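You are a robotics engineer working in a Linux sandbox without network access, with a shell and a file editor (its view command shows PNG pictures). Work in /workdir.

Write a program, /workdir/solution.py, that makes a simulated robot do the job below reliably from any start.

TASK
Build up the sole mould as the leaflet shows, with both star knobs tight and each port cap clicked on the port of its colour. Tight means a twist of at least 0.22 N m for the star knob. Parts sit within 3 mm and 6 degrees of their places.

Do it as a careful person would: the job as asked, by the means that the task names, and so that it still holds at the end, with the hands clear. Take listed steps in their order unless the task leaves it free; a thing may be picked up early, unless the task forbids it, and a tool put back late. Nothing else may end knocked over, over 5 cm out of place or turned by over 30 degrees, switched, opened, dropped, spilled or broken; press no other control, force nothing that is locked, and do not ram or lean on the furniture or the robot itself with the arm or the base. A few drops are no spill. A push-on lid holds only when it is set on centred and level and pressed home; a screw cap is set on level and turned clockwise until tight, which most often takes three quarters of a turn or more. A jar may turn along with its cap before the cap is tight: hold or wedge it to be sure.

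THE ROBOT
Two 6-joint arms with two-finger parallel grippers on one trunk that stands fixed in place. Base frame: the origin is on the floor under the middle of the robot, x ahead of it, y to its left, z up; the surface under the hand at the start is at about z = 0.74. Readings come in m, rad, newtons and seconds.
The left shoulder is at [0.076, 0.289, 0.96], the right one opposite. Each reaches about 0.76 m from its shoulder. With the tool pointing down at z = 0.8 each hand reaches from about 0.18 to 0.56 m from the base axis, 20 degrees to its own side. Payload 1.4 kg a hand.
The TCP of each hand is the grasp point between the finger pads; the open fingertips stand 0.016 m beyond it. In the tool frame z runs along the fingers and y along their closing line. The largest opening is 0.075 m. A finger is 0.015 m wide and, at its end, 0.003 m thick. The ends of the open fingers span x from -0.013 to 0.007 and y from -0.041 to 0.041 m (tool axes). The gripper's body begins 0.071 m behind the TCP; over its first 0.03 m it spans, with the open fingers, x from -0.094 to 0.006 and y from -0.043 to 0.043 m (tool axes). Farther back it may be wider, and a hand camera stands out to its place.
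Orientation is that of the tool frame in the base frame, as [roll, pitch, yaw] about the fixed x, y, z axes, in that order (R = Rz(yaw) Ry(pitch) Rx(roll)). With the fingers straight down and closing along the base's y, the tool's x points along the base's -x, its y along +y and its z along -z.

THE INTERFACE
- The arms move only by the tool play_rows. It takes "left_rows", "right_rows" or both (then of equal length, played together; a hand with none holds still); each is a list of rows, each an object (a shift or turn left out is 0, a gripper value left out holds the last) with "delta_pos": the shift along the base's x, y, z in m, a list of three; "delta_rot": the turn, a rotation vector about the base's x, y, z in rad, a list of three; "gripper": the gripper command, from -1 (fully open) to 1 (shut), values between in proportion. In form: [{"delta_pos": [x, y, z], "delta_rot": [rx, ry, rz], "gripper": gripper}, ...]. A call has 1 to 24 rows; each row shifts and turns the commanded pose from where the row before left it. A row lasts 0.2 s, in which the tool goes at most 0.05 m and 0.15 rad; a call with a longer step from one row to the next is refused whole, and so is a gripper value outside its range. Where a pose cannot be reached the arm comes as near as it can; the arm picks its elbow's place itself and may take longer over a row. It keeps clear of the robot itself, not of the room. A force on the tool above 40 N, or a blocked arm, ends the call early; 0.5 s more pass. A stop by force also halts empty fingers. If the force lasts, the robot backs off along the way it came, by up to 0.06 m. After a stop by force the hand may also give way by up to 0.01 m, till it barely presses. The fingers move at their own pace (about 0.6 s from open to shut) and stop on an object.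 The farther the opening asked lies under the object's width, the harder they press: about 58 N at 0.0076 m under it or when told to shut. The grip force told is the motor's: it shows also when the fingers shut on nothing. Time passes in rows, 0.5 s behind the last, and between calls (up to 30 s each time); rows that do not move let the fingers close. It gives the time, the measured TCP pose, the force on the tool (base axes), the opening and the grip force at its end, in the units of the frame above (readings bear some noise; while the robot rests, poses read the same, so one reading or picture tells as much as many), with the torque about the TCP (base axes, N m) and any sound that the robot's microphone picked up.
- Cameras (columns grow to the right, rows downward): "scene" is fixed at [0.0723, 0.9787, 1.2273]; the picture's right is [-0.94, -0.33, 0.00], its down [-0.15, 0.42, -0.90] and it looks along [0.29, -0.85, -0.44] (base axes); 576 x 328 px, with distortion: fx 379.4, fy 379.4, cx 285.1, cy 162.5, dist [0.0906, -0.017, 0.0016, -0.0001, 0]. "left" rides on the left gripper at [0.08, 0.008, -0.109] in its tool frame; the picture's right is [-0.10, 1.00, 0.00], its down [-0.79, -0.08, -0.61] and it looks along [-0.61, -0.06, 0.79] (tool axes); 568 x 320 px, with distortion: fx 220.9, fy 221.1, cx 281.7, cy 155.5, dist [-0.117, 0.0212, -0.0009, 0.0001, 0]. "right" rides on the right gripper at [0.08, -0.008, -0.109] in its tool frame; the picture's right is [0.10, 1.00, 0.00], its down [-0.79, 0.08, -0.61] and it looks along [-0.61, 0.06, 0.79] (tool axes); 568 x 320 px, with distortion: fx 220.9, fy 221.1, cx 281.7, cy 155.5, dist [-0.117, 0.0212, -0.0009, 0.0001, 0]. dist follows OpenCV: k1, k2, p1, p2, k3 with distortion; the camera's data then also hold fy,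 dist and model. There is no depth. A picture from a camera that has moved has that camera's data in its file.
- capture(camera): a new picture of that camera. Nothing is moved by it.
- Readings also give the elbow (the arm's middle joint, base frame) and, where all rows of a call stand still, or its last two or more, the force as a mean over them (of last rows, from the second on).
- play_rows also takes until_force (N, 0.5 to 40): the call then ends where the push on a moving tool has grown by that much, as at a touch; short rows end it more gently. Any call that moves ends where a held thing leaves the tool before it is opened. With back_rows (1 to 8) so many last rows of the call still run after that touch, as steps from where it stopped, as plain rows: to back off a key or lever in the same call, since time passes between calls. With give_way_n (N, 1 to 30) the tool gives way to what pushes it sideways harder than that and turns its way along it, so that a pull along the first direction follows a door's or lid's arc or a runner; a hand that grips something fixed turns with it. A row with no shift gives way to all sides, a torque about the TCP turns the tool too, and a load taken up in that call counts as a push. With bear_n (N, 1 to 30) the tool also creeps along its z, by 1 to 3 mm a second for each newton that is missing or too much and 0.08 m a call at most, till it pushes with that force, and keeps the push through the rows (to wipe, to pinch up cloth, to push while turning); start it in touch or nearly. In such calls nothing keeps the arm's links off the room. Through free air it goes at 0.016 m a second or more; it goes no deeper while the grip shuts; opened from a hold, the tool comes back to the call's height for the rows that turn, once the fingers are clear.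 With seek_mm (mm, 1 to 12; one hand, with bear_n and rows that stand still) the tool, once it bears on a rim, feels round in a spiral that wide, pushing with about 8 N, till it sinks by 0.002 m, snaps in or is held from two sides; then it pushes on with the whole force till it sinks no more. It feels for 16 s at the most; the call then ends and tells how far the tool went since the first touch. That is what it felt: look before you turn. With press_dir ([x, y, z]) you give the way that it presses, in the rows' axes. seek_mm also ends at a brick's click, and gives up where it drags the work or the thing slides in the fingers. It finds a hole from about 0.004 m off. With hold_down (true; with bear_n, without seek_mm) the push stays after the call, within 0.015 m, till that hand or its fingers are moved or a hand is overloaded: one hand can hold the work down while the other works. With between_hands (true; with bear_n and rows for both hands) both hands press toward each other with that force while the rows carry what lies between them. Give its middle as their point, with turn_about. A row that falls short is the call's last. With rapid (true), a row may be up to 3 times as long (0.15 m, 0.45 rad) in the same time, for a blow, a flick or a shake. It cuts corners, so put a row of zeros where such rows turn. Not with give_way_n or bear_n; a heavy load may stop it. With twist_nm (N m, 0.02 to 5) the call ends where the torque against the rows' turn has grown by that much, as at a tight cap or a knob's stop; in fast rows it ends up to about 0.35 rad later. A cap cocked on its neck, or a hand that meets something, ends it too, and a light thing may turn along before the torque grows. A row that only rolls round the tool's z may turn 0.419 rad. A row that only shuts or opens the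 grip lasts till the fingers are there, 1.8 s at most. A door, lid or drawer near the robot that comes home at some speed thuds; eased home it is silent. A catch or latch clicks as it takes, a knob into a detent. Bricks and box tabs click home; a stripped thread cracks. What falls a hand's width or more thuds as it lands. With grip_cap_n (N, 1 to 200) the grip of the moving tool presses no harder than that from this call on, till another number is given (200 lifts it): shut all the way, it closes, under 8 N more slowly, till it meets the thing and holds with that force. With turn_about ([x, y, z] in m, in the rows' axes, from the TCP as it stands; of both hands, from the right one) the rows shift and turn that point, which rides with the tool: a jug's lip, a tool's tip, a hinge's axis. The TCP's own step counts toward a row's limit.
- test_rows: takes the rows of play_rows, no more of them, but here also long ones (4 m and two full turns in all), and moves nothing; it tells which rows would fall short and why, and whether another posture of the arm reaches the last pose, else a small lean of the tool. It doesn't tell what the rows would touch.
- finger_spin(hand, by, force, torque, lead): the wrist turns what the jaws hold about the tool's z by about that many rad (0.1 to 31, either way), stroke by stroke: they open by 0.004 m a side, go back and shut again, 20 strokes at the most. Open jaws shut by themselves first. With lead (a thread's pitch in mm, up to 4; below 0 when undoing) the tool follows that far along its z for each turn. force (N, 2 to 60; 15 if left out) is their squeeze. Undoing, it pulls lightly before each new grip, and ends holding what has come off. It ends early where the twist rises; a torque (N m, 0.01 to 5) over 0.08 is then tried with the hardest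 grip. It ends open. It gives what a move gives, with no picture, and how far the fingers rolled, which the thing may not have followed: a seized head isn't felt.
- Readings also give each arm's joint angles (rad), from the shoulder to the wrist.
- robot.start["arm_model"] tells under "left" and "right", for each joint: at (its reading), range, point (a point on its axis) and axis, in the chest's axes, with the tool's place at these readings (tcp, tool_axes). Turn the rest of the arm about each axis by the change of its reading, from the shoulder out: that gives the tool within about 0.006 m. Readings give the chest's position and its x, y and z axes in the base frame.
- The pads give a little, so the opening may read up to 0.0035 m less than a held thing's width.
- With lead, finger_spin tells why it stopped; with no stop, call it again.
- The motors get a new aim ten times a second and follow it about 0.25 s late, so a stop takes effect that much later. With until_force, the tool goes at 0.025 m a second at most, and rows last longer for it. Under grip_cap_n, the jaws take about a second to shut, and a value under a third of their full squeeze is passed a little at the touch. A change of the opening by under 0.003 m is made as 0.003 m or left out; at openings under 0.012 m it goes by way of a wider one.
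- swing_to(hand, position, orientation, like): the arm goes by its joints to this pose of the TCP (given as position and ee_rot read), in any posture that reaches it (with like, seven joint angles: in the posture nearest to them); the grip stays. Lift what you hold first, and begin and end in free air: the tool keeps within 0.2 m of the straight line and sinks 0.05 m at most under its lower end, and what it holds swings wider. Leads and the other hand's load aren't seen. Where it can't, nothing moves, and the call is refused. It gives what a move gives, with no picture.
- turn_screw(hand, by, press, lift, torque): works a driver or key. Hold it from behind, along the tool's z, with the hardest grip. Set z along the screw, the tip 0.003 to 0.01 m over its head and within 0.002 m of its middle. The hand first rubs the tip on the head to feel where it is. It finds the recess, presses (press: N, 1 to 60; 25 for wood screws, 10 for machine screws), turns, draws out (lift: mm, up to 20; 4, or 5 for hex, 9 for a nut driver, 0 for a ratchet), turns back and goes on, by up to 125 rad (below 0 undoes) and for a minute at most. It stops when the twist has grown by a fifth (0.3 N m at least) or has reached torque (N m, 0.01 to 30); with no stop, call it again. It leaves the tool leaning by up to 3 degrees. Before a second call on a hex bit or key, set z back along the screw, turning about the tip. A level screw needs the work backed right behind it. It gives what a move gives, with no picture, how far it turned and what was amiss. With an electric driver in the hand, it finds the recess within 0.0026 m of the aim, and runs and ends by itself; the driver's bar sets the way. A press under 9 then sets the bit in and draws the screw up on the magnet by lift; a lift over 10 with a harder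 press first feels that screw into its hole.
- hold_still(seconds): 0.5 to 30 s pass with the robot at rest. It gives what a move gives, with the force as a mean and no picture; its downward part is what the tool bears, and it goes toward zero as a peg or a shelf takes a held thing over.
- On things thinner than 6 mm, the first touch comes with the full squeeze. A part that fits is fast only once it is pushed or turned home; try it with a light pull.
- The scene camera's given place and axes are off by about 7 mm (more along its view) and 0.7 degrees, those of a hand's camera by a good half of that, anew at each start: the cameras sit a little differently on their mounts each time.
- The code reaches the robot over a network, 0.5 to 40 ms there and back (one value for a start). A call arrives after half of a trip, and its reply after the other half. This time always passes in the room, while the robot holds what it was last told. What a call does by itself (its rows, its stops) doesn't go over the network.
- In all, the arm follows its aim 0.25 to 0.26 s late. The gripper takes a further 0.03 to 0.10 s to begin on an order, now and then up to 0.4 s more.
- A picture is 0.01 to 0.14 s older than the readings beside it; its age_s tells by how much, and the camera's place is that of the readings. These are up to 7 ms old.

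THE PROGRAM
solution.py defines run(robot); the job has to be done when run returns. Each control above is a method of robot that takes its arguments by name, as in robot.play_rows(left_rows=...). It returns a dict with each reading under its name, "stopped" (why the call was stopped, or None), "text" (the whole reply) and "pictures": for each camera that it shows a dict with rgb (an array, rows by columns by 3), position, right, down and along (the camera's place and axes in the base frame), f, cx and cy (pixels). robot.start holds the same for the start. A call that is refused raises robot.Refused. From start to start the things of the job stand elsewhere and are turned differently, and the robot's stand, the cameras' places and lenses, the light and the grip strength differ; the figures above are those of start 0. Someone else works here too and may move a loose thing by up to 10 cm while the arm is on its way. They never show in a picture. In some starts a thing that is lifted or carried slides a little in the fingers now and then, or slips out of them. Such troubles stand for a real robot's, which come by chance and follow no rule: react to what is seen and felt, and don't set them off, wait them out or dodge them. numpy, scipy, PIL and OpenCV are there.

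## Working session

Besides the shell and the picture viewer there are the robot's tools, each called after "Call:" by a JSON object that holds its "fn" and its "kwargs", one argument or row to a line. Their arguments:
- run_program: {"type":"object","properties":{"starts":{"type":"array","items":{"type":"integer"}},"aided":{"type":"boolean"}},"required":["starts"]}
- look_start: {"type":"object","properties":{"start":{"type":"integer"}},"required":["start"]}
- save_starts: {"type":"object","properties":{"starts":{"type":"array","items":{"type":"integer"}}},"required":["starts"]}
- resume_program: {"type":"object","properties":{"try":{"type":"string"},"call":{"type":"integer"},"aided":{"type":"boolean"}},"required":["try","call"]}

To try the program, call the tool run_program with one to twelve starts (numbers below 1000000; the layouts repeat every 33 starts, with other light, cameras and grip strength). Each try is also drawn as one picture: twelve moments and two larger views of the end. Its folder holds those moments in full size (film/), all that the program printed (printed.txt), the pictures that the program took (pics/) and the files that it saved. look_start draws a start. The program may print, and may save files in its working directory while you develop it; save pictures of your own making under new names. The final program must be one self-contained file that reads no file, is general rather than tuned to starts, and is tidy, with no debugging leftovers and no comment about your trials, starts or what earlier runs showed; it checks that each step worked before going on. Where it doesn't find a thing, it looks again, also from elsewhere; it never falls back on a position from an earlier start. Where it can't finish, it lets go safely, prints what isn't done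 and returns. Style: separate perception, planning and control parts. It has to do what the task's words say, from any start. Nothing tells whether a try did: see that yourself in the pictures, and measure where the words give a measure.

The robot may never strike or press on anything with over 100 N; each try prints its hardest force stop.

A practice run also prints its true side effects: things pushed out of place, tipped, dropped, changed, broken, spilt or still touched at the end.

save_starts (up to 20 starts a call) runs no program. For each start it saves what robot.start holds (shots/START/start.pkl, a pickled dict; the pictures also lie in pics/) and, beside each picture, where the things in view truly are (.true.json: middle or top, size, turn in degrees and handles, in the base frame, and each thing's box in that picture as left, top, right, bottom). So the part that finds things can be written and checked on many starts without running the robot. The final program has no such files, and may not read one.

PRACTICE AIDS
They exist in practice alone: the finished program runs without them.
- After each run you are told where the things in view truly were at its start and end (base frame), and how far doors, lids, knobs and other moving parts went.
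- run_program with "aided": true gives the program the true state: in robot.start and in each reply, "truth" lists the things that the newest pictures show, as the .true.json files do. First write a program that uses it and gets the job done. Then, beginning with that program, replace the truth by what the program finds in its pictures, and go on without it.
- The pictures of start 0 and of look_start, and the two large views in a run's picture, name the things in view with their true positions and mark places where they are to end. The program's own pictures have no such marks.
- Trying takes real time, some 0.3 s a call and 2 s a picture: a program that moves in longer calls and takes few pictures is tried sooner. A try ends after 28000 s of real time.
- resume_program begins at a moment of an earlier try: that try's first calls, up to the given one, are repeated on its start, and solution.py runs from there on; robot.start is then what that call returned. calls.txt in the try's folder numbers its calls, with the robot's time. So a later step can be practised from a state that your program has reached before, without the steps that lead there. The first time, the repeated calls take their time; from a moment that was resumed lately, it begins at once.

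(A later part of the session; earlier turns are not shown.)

```bash
cd /workdir && sed -n 1,270p src/e_scene.py
```

```text
# Ranges of log(red / green), log(blue / green) and log(green), all relative to the table's colour.
PAINTS = {
    'metal': [(-.04, .08), (-.04, .08), (-1., .8)],
    'steel': [(-.04, .2), (-.27, .08), (-1.1, .5)],
    'brass': [(.07, .4), (-1.6, -.42), (-1.2, .5)],
    'slate': [(-.11, -.01), (.05, .17), (-1.3, -.4)],
    'black': [(-.06, .09), (-.06, .09), (-3, -.7)],
    'red': [(.65, 2.5), (-.5, .4), (-3, 0)],
    'blue': [(-2, -.35), (.33, 1.5), (-2, .2)],
    'wood': [(.12, .45), (-.42, -.12), (-1.5, .2)],
    'table': [(-.04, .04), (-.04, .04), (-.3, .3)],
    'paper': [(.02, .09), (-.12, -.025), (-.5, .4)],
}


def likeness(colours, paint):
    """How well colours, taken relative to the table's, match a paint: from 0 to 1."""
    red, green, blue = np.moveaxis(np.log(colours + .02), -1, 0)
    return np.exp(-.5 * sum(((value - np.clip(value, low, high)) / min((high - low) / 4, .1)) ** 2
                            for value, (low, high) in zip((red - green, blue - green, green), PAINTS[paint])))


def slots(colours):
    """How much a top view shows thin dark lines on a lighter ground: from 0 to 1."""
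    grey = colours[..., 1]
    ground = cv2.morphologyEx(grey, cv2.MORPH_CLOSE, np.ones((3, 3)))
    return np.clip(6 * (1 - grey / (ground + .02)) - .4, 0, 1)


def end_evidence(view, kind, T, blockers):
    """How clearly a picture shows the spotted and the plain end of a round part where pose T has them: 1 at best."""
    spotted, plain, radius = kind.ends
    evidence = 0
    for z, other, sign in ((spotted, plain, 1), (plain, spotted, -1)):
        points = apply(T, np.c_[np.vstack([circle(0, 0, 1.2, 4), circle(0, 0, radius, 12)]), np.full(16, z)] * MM)
        away = view.camera[:3, 3] - points[0]
        sharpness = np.sign(z - other) * (T[:3, 2] @ away) / norm(away) ** 2 * radius * MM * view.focal[0]
        if sharpness > 2 and view.shows(points, blockers).mean() > .85:
            colours = np.log(view.sample(view.rgb, view.project(points)[None])[0] + 12.)
            unlike = norm(colours[:4].mean(0) - np.median(colours[4:], 0))
            evidence += sign * np.clip(unlike / .3 - 1, -1, 1) * min(1, (sharpness - 2) / 2.5)
    return evidence


def grid_points(x0, x1, y0, y1, step, z=0.):
    return np.dstack(np.meshgrid(np.arange(x0, x1 + step / 2, step), np.arange(y0, y1 + step / 2, step), z)).reshape(-1, 3)


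def doubt_about(T, point, mm, degrees):
    """A doubt given in the base's axes about a point of a body, as the covariance of the body's twist."""
    A = adjoint(inv(T) @ shift(*apply(T, point)))
    return A @ spread(np.array(mm), np.array(degrees)) @ A.T


class Relief:
    """The height of some bodies above each place of the table."""
    CORNER, STEP, CELLS = np.array([-.2, -.8]), 2 * MM, (900, 600)

    def __init__(self, bodies):
        self.height = np.full(self.CELLS, TABLE, np.float32)
        for shape, T in bodies:
            for corners in shape.corners:
                points = apply(T, corners)
                cells = np.clip((points[:, :2] - self.CORNER) / self.STEP, 0, np.array(self.CELLS[::-1]) - 1)
                low, high = cells.min(0).astype(int), cells.max(0).astype(int) + 2
                patch = self.height[low[1]:high[1], low[0]:high[0]]
                layer = np.zeros_like(patch)
                cv2.fillConvexPoly(layer, cv2.convexHull(np.int32((cells - low) * 16)), float(points[:, 2].max()), shift=4)
                np.maximum(patch, layer, out=patch)

    def widened(self, margin):
        n = 2 * round(abs(margin) / self.STEP) + 1
        wider = copy.copy(self)
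        wider.height = (cv2.dilate if margin > 0 else cv2.erode)(self.height, cv2.getStructuringElement(cv2.MORPH_ELLIPSE, (n, n)))
        return wider

    def at(self, points):
        x, y = (np.clip((points[..., k] - self.CORNER[k]) / self.STEP + .5, 0, self.CELLS[1 - k] - 1).astype(np.int32)
                for k in (0, 1))
        return self.height[y, x]

    def clearance(self, poses, points):
        """For each pose, the least height of some points of that frame above the relief."""
        points = np.float32(np.c_[points, np.ones(len(points))])
        least = [np.zeros(0)]
        for k in range(0, len(poses), 400):
            placed = (np.float32(poses[k:k + 400, :3]) @ points.T).transpose(0, 2, 1)
            least.append((placed[..., 2] - self.at(placed)).min(1))
        return np.concatenate(least)

    def bears(self, kind, T, margin):
        """Whether a part in that pose lies on the relief, neither in it nor above it, if its place may be off by a margin."""
        corners = apply(T, kind.corners)
        heights = self.at(corners + np.c_[circle(0, 0, margin, 8), np.zeros(8)][:, None])
        gap = corners[:, 2] - heights
        return gap.min() < kind.props[0] + 3 * MM and (kind.radius > .02 or gap.max(0).min() > -3 * MM)

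    def levels(self, points):
        """The heights under some points, the most frequent first, without the rare ones."""
        heights, counts = np.unique(self.at(points), return_counts=True)
        return [float(heights[k]) for k in np.argsort(-counts)[:3] if counts[k] > .04 * len(points)]


class Part:
    """One part of the mould. Its pose is None while it is not known; once seated it follows the base."""

    def __init__(self, kind):
        self.name, self.kind = kind, KINDS[kind]
        self.pose = self.spot = self.seat = self.hand = self.grasp = None

    @property
    def loose(self):
        return self.pose is not None and self.seat is None and not self.hand

    @property
    def missing(self):
        return self.pose is None and self.seat is None and not self.hand

    def lay(self, T):
        self.pose, self.spot = T, apply(T, self.kind.middle)


class Probe:
    """Scores many places of a part at once against one picture, by its edges and its paint."""

    def __init__(self, view, kind, point, surroundings):
        self.view, self.kind, self.blockers = view, kind, view.blockers + surroundings
        reach = np.array(list(itertools.product((-1, 1), repeat=3))) * (kind.radius + .015)
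        image, self.corner = view.crop(view.project(point + reach), 2)
        self.paint = np.float32(likeness(image / view.white, kind.paint))

    def scores(self, T, shifts):
        edges = Edges(self.view, self.kind.shape, T, self.blockers)
        body = apply(T, self.kind.body[::1 + len(self.kind.body) // 14])
        body = body[self.view.shows(body, self.blockers)]
        if not len(body):
            return np.zeros(len(shifts))
        paint = View.sample(self.paint, self.view.project(body + shifts[:, None]) - self.corner).mean(1)
        return (edges.agreement(np.c_[shifts @ T[:3, :3], 0 * shifts], 1.2) - .2 * len(edges.points)) * paint


Find = namedtuple('Find', 'score pose share paint contrast ends')


class Scene:
    """What is known of the table, and how that is read from the hand cameras' pictures."""
    REGION = (.14, .78, -.46, .8)

    def __init__(self, calibration, kinds):
        self.calibration, self.parts = calibration, [Part(kind) for kind in kinds]
        self.leaflet, self.table, self.whites = None, None, {}
        self.hints = {}     # by kind of part: places and yaws at which a closer look may find a missing one

    @property
    def base(self):
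        return self.calibration.mark('base')

    def pose_of(self, part):
        return part.pose if part.seat is None else self.base @ part.seat

    def fixtures(self, but=None):
        marks = [(LANDMARKS[name], self.calibration.mark(name)) for name in self.calibration.marks]
        return marks + [(p.kind.shape, self.pose_of(p)) for p in self.parts if p.seat is not None and p is not but]

    def bodies(self, but=None):
        return self.fixtures(but) + [(p.kind.shape, p.pose) for p in self.parts if p.loose and p is not but]

    def relief(self, but=None):
        return Relief(self.bodies(but) + [(PLATFORM, np.eye(4))] + [(LEAFLET, self.leaflet)] * (self.leaflet is not None))

    def surroundings(self, point, radius, but=None):
        """The solids near a point that may hide something there."""
        pieces = []
        for shape, T in self.bodies(but):
            pieces += [planes @ inv(T) + (0, 0, 0, .3 * MM) for corners, planes in zip(shape.corners, shape.solids.pieces)
                       if (planes @ np.r_[apply(inv(T), point), 1]).max() < radius + .05]
        return Solids(pieces)

    def locate(self, views):
        for view in views:
            self.calibration.locate(view)
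            view.white = self.whites.get(view.hand)

    # ---- the landmarks, and the calibration that they give -----------------------------

    def calibrate(self, views):
        self.locate(views)
        for hand in HANDS:
            self.sight_fingers([v for v in views if v.hand == hand])
        self.calibration.solve(2, robust=False)
        self.locate(views)
        self.find_base(views)
        self.whites = {hand: self.table_colour([v for v in views if v.hand == hand]) for hand in HANDS}
        self.locate(views)
        self.find_boards(views)
        for _ in range(3):
            del self.calibration.sightings[len(HANDS):]
            for view, name in itertools.product(views, LANDMARKS):
                fit = fit_pose([view], LANDMARKS[name], self.calibration.mark(name), spread(2, .5), reaches=(5, 3, 2, 1.5))
                if fit.hits > max(20, .4 * fit.edges):
                    self.calibration.add(view, name, fit)
            self.calibration.solve(3)
            self.locate(views)
        self.calibration.carry_on(0)
        self.find_leaflet(views)
        self.find_table(views)

    def sight_fingers(self, views):
        """The fingers stay put in a hand's pictures, while all else changes."""
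        view = copy.copy(views[0])
        view.rgb = np.sort([v.rgb for v in views], 0)[int(.8 * len(views))]
        shape, doubt = gripper_shape(view.width), self.calibration.doubt_of(view, 'fingers')
        T = search_pose([view], shape, view.tool, doubt, own_gripper=False)
        self.calibration.add(view, 'fingers', fit_pose([view], shape, T, doubt, own_gripper=False))

    @staticmethod
    def table_colour(views):
        colours = []
        for view in views:
            colour, quality = view.look_at(grid_points(.25, .65, -.35, .6, .01, TABLE)[None])
            colour = colour[quality > 0]
            if len(colour):
                colours.append(np.median(colour[colour[:, 1] >= np.percentile(colour[:, 1], 70)], 0))
        return np.median(colours, 0)

    @staticmethod
    def base_fits(view):
        """Good fits of the base that start from a red and a blue spot at the ports' distance."""
        red, green, blue = np.moveaxis(view.rgb.astype(float), 2, 0)
        spots = []
        for mask in ((red > 1.9 * green) & (red > 1.6 * blue) & (red > 60), (blue > 2 * red) & (blue > 1.4 * green) & (blue > 60)):
            _, _, stats, middles = cv2.connectedComponentsWithStats(mask.astype(np.uint8))
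            spots.append([m for m, area in zip(middles[1:], stats[1:, 4]) if 15 <= area <= 1500])
        for pair in itertools.product(*spots):
            a, b = view.on_plane(pair, TABLE + BASE_HEIGHT * MM)
            if abs(norm(b - a) / norm(np.subtract(*PORTS.values()) * MM) - 1) < .15:
                T = flat(*(a + b) / 2, np.arctan2(*(b - a)[1::-1])) @ shift(y=-PORTS['red'][1] * MM)
                T = search_pose([view], LANDMARKS['base'], T, spread(np.array([4, 4, 12]), np.array([3, 3, 1.5])))
                fit = fit_pose([view], LANDMARKS['base'], T, spread(20, 5), reaches=(6, 4, 3, 2, 1.5))
                if fit.hits > max(80, .75 * fit.edges):
                    yield fit

    def find_base(self, views):
        calibration, shape = self.calibration, LANDMARKS['base']
        fits = {view: fit for view in views for fit in self.base_fits(view)}
        if not fits:
            raise Trouble('the mould base is not in sight')
        best = max(fits.values(), key=lambda fit: fit.hits).pose
        calibration.marks['base'] = flat(*best[:2, 3], TABLE + BASE_HEIGHT * MM, yaw_of(best))
        for view, fit in fits.items():
            calibration.add(view, 'base', fit)
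        calibration.solve(3, robust=False)
        calibration.solve(2)
        shown = {view: len(Edges(view, shape, self.base, view.blockers).points) for view in views if view not in fits}
        for view in sorted((v for v in shown if shown[v] >= 40), key=shown.get, reverse=True):
            calibration.locate(view)
            doubt = calibration.doubt_of(view, 'base')
            T = search_pose([view], shape, self.base, doubt) if np.trace(doubt[:3, :3]) > (2 * MM) ** 2 else self.base
            fit = fit_pose([view], shape, T, 4 * doubt + spread(1, .3), reaches=(5, 3, 2, 1.5))
            if fit.hits > max(30, .6 * fit.edges):
                calibration.add(view, 'base', fit)
                calibration.solve(1)
        calibration.solve(3)

    def find_boards(self, views):
        top = TopView(views, self.REGION, TABLE + BOARD_HEIGHT * MM, 4 * MM)
        channels = top.mean(lambda c: likeness(c, 'wood')[..., None] * (c[..., :1] > (0, .75)), 2)
        for name, has_rack in (('parts board', True), ('plates board', False)):
```

```bash
cd /workdir && sed -n 270,520p src/e_scene.py
```

```text
        for name, has_rack in (('parts board', True), ('plates board', False)):
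            x, y, _ = LANDMARKS[name].corners[0].max(0)
            points = grid_points(-x - .014, x + .014, -y - .014, y + .014, top.step)
            inside = (abs(points[:, :2]) < (x, y)).all(1)
            weights = np.c_[np.where(inside, 1, -2), 4 * has_rack * inside * (abs(points[:, 0] - RACK_SPRUE[0] * MM) < .015)]
            score, yaw = top.match(channels, lambda a: (apply(turn(2, a), points), weights),
                                   np.arange(-90, 270 if has_rack else 90, 2) * DEG)
            T = top.peaks(score, yaw, 1, .1)[0][1]
            doubt = doubt_about(T, (0, 0, 0), (8, 8, .01), (.01, .01, 2))
            T = search_pose(views, LANDMARKS[name], T, doubt, blurs=(3, 2))
            T = fit_pose(views, LANDMARKS[name], T, doubt, reaches=(5, 4, 3, 2)).pose
            self.calibration.marks[name] = flat(*T[:2, 3], top.corner[2], yaw_of(T))
            channels[(abs(apply(inv(T), top.points)[..., :2]) < (x + .02, y + .02)).all(-1)] = 0

    def find_leaflet(self, views):
        top = TopView(views, (.4, .85, *self.REGION[2:]), TABLE, 4 * MM)
        points = grid_points(-.03, .03, -.24, .24, top.step)
        weights = np.where((points[:, :1] > 0) & (abs(points[:, 1:2]) < .21), 1., -1.)
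        score, yaw = top.match(top.mean(lambda c: likeness(c, 'paper')), lambda a: (apply(turn(2, a), points), weights),
                               np.arange(-40, 41) * DEG)
        score, T = top.peaks(score, yaw, 1, .1)[0]
        self.leaflet = T if score > .15 * (weights > 0).sum() else None

    def follow(self, view, held=Solids([])):
        """Keeps the calibration up to date with a new picture. Gives the base's pose as that picture shows it."""
        self.locate([view])
        calibration, seen = self.calibration, None
        calibration.carry_on(.004)
        hiding = sum((p.kind.shape.solids.placed(self.pose_of(p), 1.5 * MM) for p in self.parts
                      if not p.hand and self.pose_of(p) is not None), held)
        for name, shape in LANDMARKS.items():
            T, doubt = calibration.mark(name), calibration.doubt_of(view, name)
            fit = fit_pose([view], shape, T, 4 * doubt, hiding, (5, 3, 2, 1.5))
            if fit.hits > max(20, .45 * fit.edges):
                calibration.add(view, name, fit)
                seen = inv(view.camera) @ fit.pose if name == 'base' else seen
        calibration.solve()
        self.locate([view])
        return None if seen is None else view.camera @ seen

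    # ---- the loose parts -----------------------------------------------------------------

    def best_views(self, views, kind, point, surroundings, count=5):
        """A few near views that show a place, from as different sides as there are."""
        probes = point + np.vstack([np.eye(3), -np.eye(3)[:2]]) * .7 * kind.radius * (1, 1, .3)
        worth = {v: v.shows(probes, v.blockers + surroundings).mean() ** 2 / norm(v.camera[:3, 3] - point) ** 2 for v in views}
        chosen = []
        while len(chosen) < count and worth and max(worth.values()) > 0:
            chosen.append(max(worth, key=worth.get))
            del worth[chosen[-1]]
            for view in worth:
                worth[view] *= min(1, .5 + norm(unit(view.camera[:3, 3] - point) - unit(chosen[-1].camera[:3, 3] - point)))
        return chosen

    @staticmethod
    def judge(views, kind, fit, surroundings):
        """Rates a fit by its edges, by the colour within them and by how that colour ends at them."""
        points, inner, steps = apply(fit.pose, kind.body), [[0]], [[0]]
        for view in views:
            def like(pixels):
                return likeness(view.colours(pixels), kind.paint)

            edges = Edges(view, kind.shape, fit.pose, view.blockers + surroundings)
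            inner.append(like(view.project(points[view.shows(points, view.blockers + surroundings)])))
            steps.append(abs(like(edges.pixels + 2 * edges.normals) - like(edges.pixels - 2 * edges.normals)))
        paint, contrast = np.concatenate(inner).mean(), np.concatenate(steps).mean()
        ends = sum(end_evidence(view, kind, fit.pose, view.blockers + surroundings) for view in views) if kind.ends else 0
        return Find((fit.hits - .4 * fit.edges + 10 * ends) * paint, fit.pose, fit.hits / max(fit.edges, 12), paint, contrast, ends)

    def settle_fit(self, views, kind, T, surroundings, ground):
        """Fits a part that rests near pose T. On uneven ground it may lean."""
        corners = apply(T, kind.corners)
        level = np.ptp(ground.widened(4 * MM).at(corners)) < MM and abs(corners[:, 2].min() - ground.at(corners[0])) < 2 * MM
        finds = [fit_pose(views, kind.shape, T, doubt_about(T, kind.middle, (3, 3, .4), (.4, .4, 8)), surroundings)]
        if not level:
            lean = min(12., .012 / kind.radius / DEG / 2)
            doubt = doubt_about(T, kind.middle, (2.5, 2.5, 3), (lean, lean, min(5., lean)))
            T = search_pose(views, kind.shape, T, doubt, surroundings, (2.5, 1.5, 1))
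            finds.append(fit_pose(views, kind.shape, T, doubt, surroundings, (3, 2, 1.5)))
        flat_find, *leaning = (self.judge(views, kind, fit, surroundings) for fit in finds)
        return leaning[0] if leaning and leaning[0].score > 1.1 * flat_find.score + 2 else flat_find

    def examine(self, views, part, spot, yaw, ground):
        """The best account of a part lying within a centimetre or so of a spot."""
        kind = part.kind
        levels = ground.levels(spot * (1, 1, 0) + grid_points(-1, 1, -1, 1, .25) * min(kind.radius, .04))
        point = np.r_[spot[:2], levels[0] + kind.middle[2]]
        surroundings = self.surroundings(point, kind.radius, part)
        views = self.best_views(views, kind, point, surroundings)
        probes = [Probe(view, kind, point, surroundings) for view in views[:3]]
        shifts, step, guesses = grid_points(-12, 12, -12, 12, 1.5) * MM, min(18 * DEG, 4 * MM / kind.radius), []
        shifts = shifts[norm(shifts) < 13.5 * MM]
        for level, prop, pitch in itertools.product(levels if views else [], kind.props, kind.rests):
            for a in kind.yaws(pitch, step) if yaw is None else yaw + np.add.outer((0, np.pi), (-step, 0, step)).ravel():
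                T = kind.resting(*spot[:2], level + prop, a, pitch)
                score = sum(probe.scores(T, shifts) for probe in probes)
                T = shift(*shifts[score.argmax()]) @ T
                if ground.bears(kind, T, 6 * MM):
                    guesses.append((score.max(), pitch, T))
        guesses.sort(key=lambda guess: -guess[0])
        guesses = guesses[:2] + [g for g in guesses[2:] if kind.symmetry == 1 or g[1] not in (guesses[0][1], guesses[1][1])][:1]
        finds = [self.settle_fit(views, kind, T, surroundings, ground) for score, _, T in guesses if score > .6 * guesses[0][0] > 0]
        if kind.ends:
            over = shift(*kind.middle) @ turn(1, np.pi) @ shift(*-kind.middle)
            finds += [self.settle_fit(views, kind, find.pose @ over, surroundings, ground) for find in finds[:1]]
        return max(finds, key=lambda find: find.score, default=None)

    @staticmethod
    def spots(top, kind, free):
        """Places, with yaws where they tell, at which a top view looks like a part of this kind."""
        like = top.mean(lambda colours: likeness(colours, kind.paint))[..., 0]
        if kind.slotted or kind.paint not in ('metal', 'steel'):
            marks = top.mean(slots)[..., 0] * like * free if kind.slotted else like * free
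            size = .3 * kind.radius / top.step
            response = cv2.GaussianBlur(marks, (0, 0), size) - cv2.GaussianBlur(marks, (0, 0), 4 * size)
            peaks = top.peaks(response * free, 0 * response, 4 if kind.slotted else 6, .02)
            yield from ((T[:3, 3], None) for score, T in peaks if score > max(.07, .25 * peaks[0][0]))
        if kind.paint in ('metal', 'steel', 'slate'):
            pitch = np.pi / 2 * (kind.paint == 'steel')

            def template(yaw):
                T = kind.resting(0, 0, 0, yaw, pitch)
                points, tangents = kind.shape.outline(apply(inv(T), (0, 0, 1)))
                edges = np.c_[-doubled((tangents @ T[:3, :3].T)[:, :2]), np.zeros(len(points))] / len(points)
                return apply(T, np.vstack([points, kind.body])), np.vstack([edges, [(0, 0, .2 / len(kind.body))] * len(kind.body)])

            channels = np.dstack([top.field * top.free[..., None], like])
            score, yaw = top.match(channels, template, kind.yaws(pitch, 2 * top.step / kind.radius))
            yield from ((T[:3, 3], yaw_of(T) if kind.symmetry else None)
                        for score, T in top.peaks(score * free, yaw, 3, .02) if score > .35)

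    def top_views(self, views, region, ground):
        """A fine top view for the small parts and a coarse one for the large, without what is known there."""
        tops = [TopView(views, region, TABLE + z * MM, step * MM) for z, step in ((17, 2), (29, 3.5))]
        for top in tops:
            top.free = top.seen & self.on_table(top.points, 0)
            on_base = apply(inv(self.base), top.points)[..., :2] / MM
            top.mould = (abs(on_base) < (141, 81)).all(-1)
            for port in PORTS.values():
                top.free &= norm(on_base - port) > 16
            steps = cv2.morphologyEx(ground.at(top.points), cv2.MORPH_GRADIENT, np.ones((7, 7))) > MM
            top.field = top.mean(lambda colours: edge_field(170 * colours, 1.2), 2)
            top.field *= (np.where(steps, .4, 1) * self.on_table(top.points, .012))[..., None]
        return tops

    def on_table(self, points, margin):
        inside = (points[..., :2] @ self.table[:, :2].T + self.table[:, 2]).max(-1) < -margin
        if self.leaflet is not None:
            x, y, _ = np.moveaxis(apply(inv(self.leaflet), points), -1, 0)
            inside &= (x < -margin) | (abs(y) > .225 + margin)
        return inside

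    def find_table(self, views):
        top = TopView(views, self.REGION, TABLE, 5 * MM)
        bare = top.mean(lambda colours: likeness(colours, 'table'))[..., 0] > .5
        bare = cv2.morphologyEx(np.uint8(bare), cv2.MORPH_OPEN, np.ones((5, 5))) > 0
        marks = [apply(T, shape.corners[0]) for shape, T in self.fixtures()]
        self.table = hull(np.vstack([top.points[bare]] + marks)[:, :2])

    def rack_places(self, name):
        places = {'pin': [(*p, 0) for p in RACK_PINS], 'sprue': [(*RACK_SPRUE, RACK_HEIGHT - 8)]}.get(name, [])
        return [self.calibration.mark('parts board') @ shift(*np.array(p) * MM) for p in places]

    def confirm(self, views, part, T, doubt):
        """Fits a part where it is expected."""
        point = apply(T, part.kind.middle)
        surroundings = self.surroundings(point, part.kind.radius, part)
        views = self.best_views(views, part.kind, point, surroundings)
        return self.judge(views, part.kind, fit_pose(views, part.kind.shape, T, doubt, surroundings), surroundings)

    def in_hand(self, view, part, doubt):
        """Fits a part between the fingers, and gives its pose in the tool frame. The doubt is about the point of contact."""
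        kind, T, A = part.kind, view.tool @ part.grasp.held, adjoint(part.grasp.contact)
        steady = self.judge([view], kind, fit_pose([view], kind.shape, T, A @ doubt @ A.T), Solids([]))
        if steady.share < .7:
            fall = np.r_[view.tool[2, :3] * (1, 0, 1) * 5 * MM, 0, 0, 0]
            doubt = A @ (spread(np.array([2, .3, 2]), np.array([1, 7, 1.5])) + np.outer(fall, fall)) @ A.T
            T = search_pose([view], kind.shape, T, doubt, blurs=(3, 2, 1.5, 1))
            slid = self.judge([view], kind, fit_pose([view], kind.shape, T, doubt / 9, reaches=(3, 2, 1.5)), Solids([]))
            if slid.share > max(steady.share + .3, .7) and slid.paint > .8 * steady.paint:
                steady = slid
        return steady._replace(pose=inv(view.tool) @ steady.pose)

    def on_seat(self, views, part, seat, up_to):
        """Fits a part that stands on its seat or straight above it. Gives the find and its height over the seat."""
        seat = (self.base if len(views) > 1 or views[0].base is None else views[0].base) @ seat
        surroundings = self.surroundings(seat[:3, 3], part.kind.radius, part)
        finds = [self.judge(views, part.kind, fit_pose(views, part.kind.shape, shift(z=z) @ seat, spread(np.array([.4, .4, 1]), .5),
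                                                       surroundings, (2, 1.5)), surroundings)
                 for z in np.arange(0, up_to, 2.5 * MM)]
        find = max(finds, key=lambda find: find.share - .05 * (find is not finds[0]))
        return find, find.pose[2, 3] - seat[2, 3]

    def gone(self, views):
        """The loose parts whose places these pictures show bare."""
        for part in self.parts:
            if part.loose:
                points, likes = apply(part.pose, part.kind.body), []
                for view in views:
                    if norm(view.camera[:3, 3] - points[0]) < .3 and view.shows(points, view.blockers).all():
                        if view.shows(points, self.surroundings(points.mean(0), .05, part)).mean() > .7:
                            likes.append(likeness(view.colours(view.project(points)), part.kind.paint).mean())
                if likes and max(likes) < .1:
                    yield part

    def taken(self, kind, T, but=None):
        """Whether something else is known to be there."""
        points = apply(T, kind.body)
        others = [(p.kind, self.pose_of(p)) for p in self.parts if p is not but and not p.hand and self.pose_of(p) is not None]
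        return any((other.shape.solids.placed(U).distance(points) < 0).mean() > .25
                   or (kind.shape.solids.placed(T).distance(apply(U, other.body)) < 0).mean() > .25 for other, U in others)

    def search(self, views, region=REGION, wanted=None):
        """Looks in some pictures for all parts whose place is not known, for the large ones first."""
        ground = Relief(self.fixtures())
        tops = self.top_views(views, region, ground)
        self.debug = []
        for name, kind in sorted(KINDS.items(), key=lambda item: -np.ptp(item[1].corners[:, :2])):
            missing = sorted((p for p in self.parts if p.name == name and p.missing), key=lambda p: p is wanted)
            top, tried = tops[int(kind.radius > .05)], []
            self.cover(tops)
            if missing:
                self.assign(missing, [self.confirm(views, missing[0], T, doubt_about(T, (0, 0, 0), (1.5, 1.5, .4), (1.5, 1.5, 1)))
                                      for T in self.rack_places(name)])
            for area in (~top.mould, top.mould):
                for spot, yaw in self.spots(top, kind, top.free & area) if missing else []:
                    good = [f for _, f in tried if f and kind.accepts(f, .1) and not self.taken(kind, f.pose)]
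                    if yaw is not None and len(good) >= len(missing):
                        break
                    if not any(norm((apply(f.pose, kind.middle) - spot)[:2]) < .012 for f in good):
                        tried.append((spot, self.examine(views, missing[0], spot, yaw, ground)))
                self.assign(missing, [find for _, find in tried])
            tried.sort(key=lambda t: -t[1].share * t[1].paint if t[1] else -.15)
            self.hints[name] = [(apply(f.pose, kind.middle), yaw_of(f.pose)) if f and f.paint > .3 else (spot, None)
                                for spot, f in tried if not f or not self.taken(kind, f.pose)][:5 * bool(missing)]

    def cover(self, tops):
        """Takes the places of the known parts out of the search."""
        for part, top in itertools.product(self.parts, tops):
            if part.loose:
                middle = apply(part.pose, part.kind.middle)
                near = top.free & (norm(top.points - middle) < part.kind.radius + .02)
                top.free[near] = part.kind.shape.solids.placed(part.pose).distance(top.points[near] * (1, 1, 0) + middle * (0, 0, 1)) > 2 * MM

    def assign(self, missing, finds):
        """Gives the best finds to the missing parts of a kind, and takes those off the list."""
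        self.debug += [(missing[0].name, f) for f in finds if f and missing]
        for find in sorted(filter(None, finds), key=lambda find: -find.share * min(find.paint, .7) * (1 + find.contrast)):
            if missing and missing[0].kind.accepts(find) and not self.taken(missing[0].kind, find.pose):
                missing.pop().lay(find.pose)
```

```bash
cd /workdir && cat src/f_planning.py
```

```text
# ======================================================================================
# Planning
# ======================================================================================

HOVER = 40 * MM
CLEARANCE = 14 * MM
CLUTTER = TABLE + 38 * MM       # a part that has not been found may reach this high
STROKE_STEP = .135
STROKE_ROWS = 24
FIRST_TURN = 70 * DEG           # a knob is turned at least this far before it is first let go
SLACKS = np.array([0, 2, 4, 8]) * MM
TOUCHES = np.array([(0, 0, 3), (0, 0, 8), (0, 0, 11), (0, 0, 13), (3, 0, 13)]) * MM


class Grasp(namedtuple('Grasp', 'tool touch width')):
    """The tool's pose in a part's frame, and where in the tool frame the fingers touch the part."""

    @property
    def contact(self):
        return self.tool @ shift(*self.touch)

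    @property
    def held(self):
        return inv(self.tool)

    @property
    def cost(self):
        return (self.touch[2] / (16 * MM)) ** 2 + abs(self.touch[0]) / (6 * MM)


def opening_for(width):
    return min(OPEN, width + 18 * MM)


def closing_skin(width):
    """The gripper, opened for a part of that width, and the room that its fingertips sweep as they close."""
    tips = [skin[skin[:, 2] > 0] for skin in (gripper_skin(width), gripper_skin((width + opening_for(width)) / 2))]
    return np.vstack([gripper_skin(opening_for(width)), *tips])


@functools.cache
def grasps_for(kind):
    """The ways to hold a part: each grip, from each direction round the closing line, more or less deep."""
    tumbles, grasps = len(kind.rests) > 1, []
    for grip, width in kind.grips:
        endwise = abs(grip[2, 1]) > .5
        angles = np.arange(-165, 181, 15) if endwise else np.arange(-172.5, 181, 7.5) if tumbles else np.arange(-45, 46, 7.5)
        if endwise and not kind.symmetry:
            angles = (-90, -30, 0, 30, 90)
        skins = np.vstack([gripper_skin(opening_for(width)), gripper_skin(width + 8 * MM)])
        for side, angle, touch in itertools.product((0, np.pi) if kind.symmetry or endwise else (0,), angles, TOUCHES):
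            tool = grip @ turn(2, side) @ tool_pose((0, 0, 0), 0, angle * DEG) @ shift(*-touch)
            if kind.shape.solids.distance(apply(tool, skins)).min() > 1.5 * MM:
                grasps.append(Grasp(tool, touch, width))
    return grasps


def spins_of(kind):
    """Turns about its z axis that leave a part as it was."""
    count = kind.symmetry or 24
    return np.array([turn(2, 2 * np.pi * k / count) for k in range(count)])


def levelled(kind, T):
    """The same pose of a round part, with its y axis level."""
    return T if kind.symmetry or lean_of(T) < 3 * DEG else T @ turn(2, np.arctan2(T[2, 1], T[2, 0]))


class Planner:
    """Rates tool poses and finds ways for the arms, against the scene as it stands."""

    def __init__(self, scene, but=None):
        self.scene, self.calibration = scene, scene.calibration
        self.relief = scene.relief(but)
        self.near, self.wide, self.safe = (self.relief.widened(margin * MM) for margin in (2, 12, 12))
        self.safe.height = np.maximum(self.safe.height, CLUTTER)

    def costs(self, hand, tools, skin, steep=58 * DEG, hover=HOVER):
        """What it costs to come down to each of a stack of tool poses; infinite where that cannot be."""
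        linkage, flat_tools = self.calibration.linkages[hand], tools.reshape(-1, 4, 4)
        tilt = np.arccos(np.clip(-flat_tools[:, 2, 2], -1, 1))
        roll = abs(flat_tools[:, 2, 1])
        cost = np.where((tilt < steep) & (roll < .4), (tilt / (35 * DEG)) ** 2 + 2 * roll, np.inf)
        for lift in (0, hover):
            ok = np.isfinite(cost)
            cost[ok] += linkage.strain(self.calibration.angles(hand, shift(z=lift) @ flat_tools[ok])) / 2
        for relief, points, least, ease in ((self.near, skin[skin[:, 2] > -12 * MM], 1.2 * MM, 1.5 * MM),
                                            (self.near, skin[skin[:, 2] <= -12 * MM], 3 * MM, 5 * MM)):
            ok = np.isfinite(cost)
            room = relief.clearance(flat_tools[ok], points) - least
            cost[ok] += np.where(room > 0, np.maximum(1 - room / ease, 0) ** 2, np.inf)
        return cost.reshape(tools.shape[:-2])

    def raised(self, hand, q, lift):
        """A posture with the tool that much higher, drawn in and tilted where the arm needs it."""
        linkage = self.calibration.linkages[hand]
        T, inward = linkage.frames(q)[-1], -np.array([np.cos(q[0]), np.sin(q[0]), 0])
        for pull in np.arange(0, .15, .005):
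            higher = linkage.angles(shift(*inward * pull) @ shift(z=lift) @ T)
            if higher[2] > min(q[2], linkage.LOW[2]) - 1e-6:
                return np.clip(higher, np.minimum(linkage.LOW, q), np.maximum(linkage.HIGH, q))
        return q

    def room(self, hand, postures, points):
        tools = np.array([self.calibration.true_frames(hand, q, 0)[-1] for q in postures])
        return self.safe.clearance(tools, points).min()

    def way(self, hand, start, goal, points):
        """Postures that lead up from one posture, then over everything to another; points ride on the tool."""
        lifts = [next((h for h in np.arange(0, .16, .01) if self.room(hand, [self.raised(hand, q, h)], points) > CLEARANCE), .1)
                 for q in (start, goal)]
        most, best = 0, None
        for more, detour in itertools.product(np.arange(0, .15, .02), (False, True)):
            up, down = ([self.raised(hand, q, h) for h in np.linspace(0, lift + more, 1 + int(np.ceil((lift + more) / .03)))]
                        for q, lift in zip((start, goal), lifts))
            middle = [np.r_[q[0], .25, 1.5, 1.2, q[4:]] for q in (up[-1], down[-1])] * detour
            across = [up[-1], *middle, down[-1]]
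            room = self.room(hand, np.vstack([np.linspace(a, b, 3 + int(norm(b - a) / .06)) for a, b in zip(across, across[1:])]), points)
            if room > most:
                most, best = room, (up[1:], middle + down[::-1])
            if room > CLEARANCE:
                break
        if best is None:
            raise Trouble(f'no clear way for the {hand} arm')
        return best

    def poke(self, point, opening):
        """The hand and the tool pose with which to set the fingertips on a point."""
        tips = [(tilt, (FINGER[0, 2 if tilt > 0 else 1] if tilt else FINGER[0, 1:3].mean(), 0, FINGER[0, 0])) for tilt in range(-10, 41, 10)]
        tools = np.array([tool_pose(point, yaw * DEG, tilt * DEG) @ shift(*-np.array(tip) * MM) for yaw in range(0, 360, 15) for tilt, tip in tips])
        costs = {hand: self.costs(hand, shift(z=6 * MM) @ tools, gripper_skin(opening), hover=25 * MM) for hand in HANDS}
        hand = min(HANDS, key=lambda hand: costs[hand].min())
        if not np.isfinite(costs[hand].min()):
            raise Trouble('no room for the fingertips')
        return hand, tools[costs[hand].argmin()]

    def stroke(self, kind, seat):
        """The hand and its tool poses, in the seat's frame, for the longest clockwise turn that it can give a knob."""
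        (grip, width), best = kind.grips[0], (-np.inf, None, None)
        for hand, tilt in itertools.product(HANDS, np.arange(-10, 41, 10) * DEG):
            tools = np.array([tool_pose((0, 0, grip[2, 3]), yaw, tilt) @ shift(z=-5 * MM) for yaw in np.arange(0, -4 * np.pi, -STROKE_STEP)])
            easy = self.costs(hand, seat @ tools, closing_skin(width), hover=15 * MM) < .35 + (tilt / (35 * DEG)) ** 2
            ends = np.flatnonzero(np.diff(np.r_[0, easy, 0])).reshape(-1, 2)
            for first, last in ends:
                if (last - first) * STROKE_STEP - 3 * abs(tilt) > best[0] and last - first > 3:
                    best = (last - first) * STROKE_STEP - 3 * abs(tilt), hand, tools[max(first, (first + last - STROKE_ROWS) // 2):last][:STROKE_ROWS + 1]
        if best[1] is None:
            raise Trouble('no room to turn the knob')
        return best[1:]

    def viewpoints(self, point, distance):
        """Tool poses from which a hand's camera sees a point at about that distance, with their costs."""
        found = []
        for hand, farther in itertools.product(HANDS, (0, .015, .03, .05)):
            camera = self.calibration.mount(hand)
            aims = [shift(*-apply(camera, unit(np.array([x, -.22, 1])) * (distance + farther))) for x in (-.4, 0, .4)]
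            tools = np.array([tool_pose(point, yaw * DEG, tilt * DEG) @ aim for aim in aims
                              for yaw in range(0, 360, 15) for tilt in range(-30, 31, 10)])
            tools = tools[np.isfinite(self.calibration.linkages[hand].strain(self.calibration.angles(hand, tools)))]
            tools = tools[self.safe.clearance(tools, gripper_skin(OPEN)) > CLEARANCE + MM]
            cost = self.costs(hand, tools, gripper_skin(OPEN), hover=0) + farther / .025
            found += [(c, hand, T, unit((T @ camera)[:3, 3] - point)) for c, T in zip(cost, tools) if np.isfinite(c)]
        return found


class Route:
    """How a part gets to its seat: at once, or by way of free spots where it is set down and taken anew."""

    def __init__(self, planner, part, seat):
        self.planner, self.part, self.kind, self.seat = planner, part, part.kind, seat
        self.regrasp = 6. if part.name == 'pin' else 3.
        self.grasps = grasps_for(self.kind)
        self.stations, self.onward = [], None

    def rate(self, hand, poses, grasps, slacks=(0,)):
        """Costs by pose of the part and by grasp; poses is a stack for all grasps, or one for each.

        At a price, the tool may stay higher by one of the slacks.
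        """
        tools = poses.reshape(len(poses), -1, 4, 4) @ np.array([g.tool for g in grasps])
        cost, widths = np.empty(tools.shape[:2]), np.array([g.width for g in grasps])
        for width in set(widths):
            cost[:, widths == width] = np.min([self.planner.costs(hand, shift(z=slack) @ tools[:, widths == width], closing_skin(width))
                                               + slack / (2 * MM) for slack in slacks], 0)
        return cost

    def free_spots(self, T):
        """Level places, not too close together, that have room for the part in the attitude of pose T."""
        planner, radius = self.planner, self.kind.radius
        outline = hull(apply(T, self.kind.corners)[:, :2])
        foot = grid_points(-radius, radius, -radius, radius, min(radius / 3, .012))
        foot = foot[(foot[:, :2] @ outline[:, :2].T + outline[:, 2]).max(1) < 4 * MM]
        points, under = self.places, self.places[:, None] + foot
        free = (planner.wide.at(under).max(1) < points[:, 2] + MM) & (self.sunk.at(under).min(1) > points[:, 2] - MM)
        points, spots = points[free], []
        points = points[planner.scene.on_table(points[:, None] + foot, .02).all(1)]
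        while len(points) and len(spots) < 8:
            spots.append(points[0])
            points = points[norm(points - points[0]) > .06]
        return spots

    def list_places(self):
        """Points on the table and the boards; the uncrowded ones between the arms come first."""
        relief = self.planner.relief
        points = grid_points(.24, .56, -.3, .6, .01)
        points[:, 2] = relief.at(points)
        points = points[points[:, 2] < TABLE + (BOARD_HEIGHT + 1) * MM]
        crowding = (relief.at(points[:, None] + grid_points(-.05, .05, -.05, .05, .01)) - points[:, 2:]).clip(0, .03).mean(1)
        self.places = points[np.argsort(norm(points[:, :2] - (.35, 0)) + 30 * crowding)]
        self.sunk = relief.widened(-6 * MM)

    def leaning(self, poses, grasps):
        """By pose and grasp, how a part is let go to come to rest in that pose; it may lean to spare the hand a steep tilt."""
        contacts = np.array([g.contact for g in grasps])
        placed = poses[:, None] @ contacts
        tilt = np.arctan2(-placed[..., 2, 0], -placed[..., 2, 2])
        lean = np.sign(tilt) * np.clip(abs(tilt) - 30 * DEG, 0, self.kind.leeway)
        turns = np.tile(np.eye(4), (*lean.shape, 1, 1))
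        turns[..., :3, :3] = Rotation.from_rotvec(lean.reshape(-1, 1) * (0, 1, 0)).as_matrix().reshape(*lean.shape, 3, 3)
        leant = placed @ turns @ np.linalg.inv(contacts)
        leant[..., 2, 3] = -(leant[..., 2, :3] @ self.kind.corners.T).min(-1)
        return leant

    def put_costs(self, hand, grasps, slacks=(0,)):
        """For each station and grasp, the cost and the pose of setting the part down there."""
        costs, poses = [], []
        for variants, spots in self.stations:
            options = self.leaning(variants, grasps)
            askew = np.arccos(np.clip((options[..., 2, :3] * variants[:, None, 2, :3]).sum(-1), -1, 1))
            for spot in spots:
                cost = self.rate(hand, shift(*spot) @ options, grasps, slacks) + 3 * askew
                costs.append(cost.min(0))
                poses.append(shift(*spot) @ options[cost.argmin(0), np.arange(len(grasps))])
        return np.array(costs), np.array(poses)

    def add_stations(self, pitch):
        """Adds free spots at which the part can rest at that pitch."""
        for yaw in self.kind.yaws(pitch, 30 * DEG if pitch or self.kind.symmetry == 1 else np.pi):
            T = self.kind.resting(0, 0, 0, yaw, pitch)
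            self.stations.append((T @ spins_of(self.kind), self.free_spots(T)[:4 if pitch else 8]))

    def plan_stations(self, pitch):
        """Adds stations, and finds what it costs to go on from each."""
        self.list_places()
        self.add_stations(pitch)
        poses = [shift(*spot) @ variants for variants, spots in self.stations for spot in spots]
        if not poses:
            raise Trouble('no free spot on the table')
        take = {h: np.array([self.rate(h, T, self.grasps).min(0) for T in poses]) + [g.cost for g in self.grasps] for h in HANDS}
        put = {h: self.put_costs(h, self.grasps)[0] for h in HANDS}
        for _ in range(3):
            self.onward = self.regrasp + np.min([(take[h] + self.holding[h]).min(1) for h in HANDS], 0)
            self.holding = {h: np.minimum(self.holding[h], (put[h] + self.onward[:, None]).min(0)) for h in HANDS}

    def seat_costs(self, hand, grasps, slacks=(0,)):
        """Costs by spin and grasp. A push along the fingers is the surest."""
        slant = np.array([np.arccos(np.clip(-g.tool[2, 2], -1, 1)) for g in grasps])
        turns = (0, -FIRST_TURN / 2, -FIRST_TURN) if self.part.name == 'knob' else (0,)
        costs = [self.rate(hand, self.seat @ turn(2, angle) @ spins_of(self.kind), grasps, slacks) for angle in turns]
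        return np.mean(costs, 0) + (slant / (30 * DEG)) ** 2

    def pick(self):
        """The hand, the part's pose and the grasp to begin with."""
        poses = levelled(self.kind, self.part.pose) @ spins_of(self.kind)
        first = {h: self.rate(h, poses, self.grasps) + [g.cost for g in self.grasps] for h in HANDS}
        self.holding = {h: self.seat_costs(h, self.grasps).min(0) for h in HANDS}
        for stops, pitch in enumerate((0, np.pi / 2) if lean_of(self.part.pose) > 45 * DEG else (0,), 1):
            if min((first[h] + self.holding[h]).min() for h in HANDS) > stops * (self.regrasp + 1.5):
                self.plan_stations(pitch)
        hand = min(HANDS, key=lambda h: (first[h] + self.holding[h]).min())
        total = first[hand] + self.holding[hand]
        if not np.isfinite(total.min()):
            raise Trouble(f'no way to take the {self.part.name} to its seat')
        spin, index = np.unravel_index(total.argmin(), total.shape)
        self.total = total.min()
        return hand, poses[spin], self.grasps[index]

    def aside(self, hand, grasp):
        """The easiest pose in which to set a held part down on a free spot."""
        self.list_places()
        for pitch in self.kind.rests[::-1] if self.part.name == 'pin' else self.kind.rests:
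            self.add_stations(pitch)
            cost, poses = self.put_costs(hand, [grasp], SLACKS)
            if cost.min(initial=np.inf) < 6:
                break
        if not np.isfinite(cost.min(initial=np.inf)):
            raise Trouble(f'no place to put the {self.part.name}')
        return poses[cost.argmin(), 0]

    def put(self, hand, grasp):
        """Where a held part goes next: whether that is its seat, and its pose there."""
        seat = self.seat_costs(hand, [grasp], SLACKS)[:, 0]
        if not self.stations and not np.isfinite(seat.min()):
            self.plan_stations(0)
        if self.stations:
            cost, poses = self.put_costs(hand, [grasp], SLACKS)
            total = cost[:, 0] + np.minimum(self.onward, 50)
            if total.min() < seat.min():
                return False, poses[total.argmin(), 0]
        if not np.isfinite(seat.min()):
            raise Trouble(f'no place to put the {self.part.name}')
        return True, self.seat @ spins_of(self.kind)[seat.argmin()]
```

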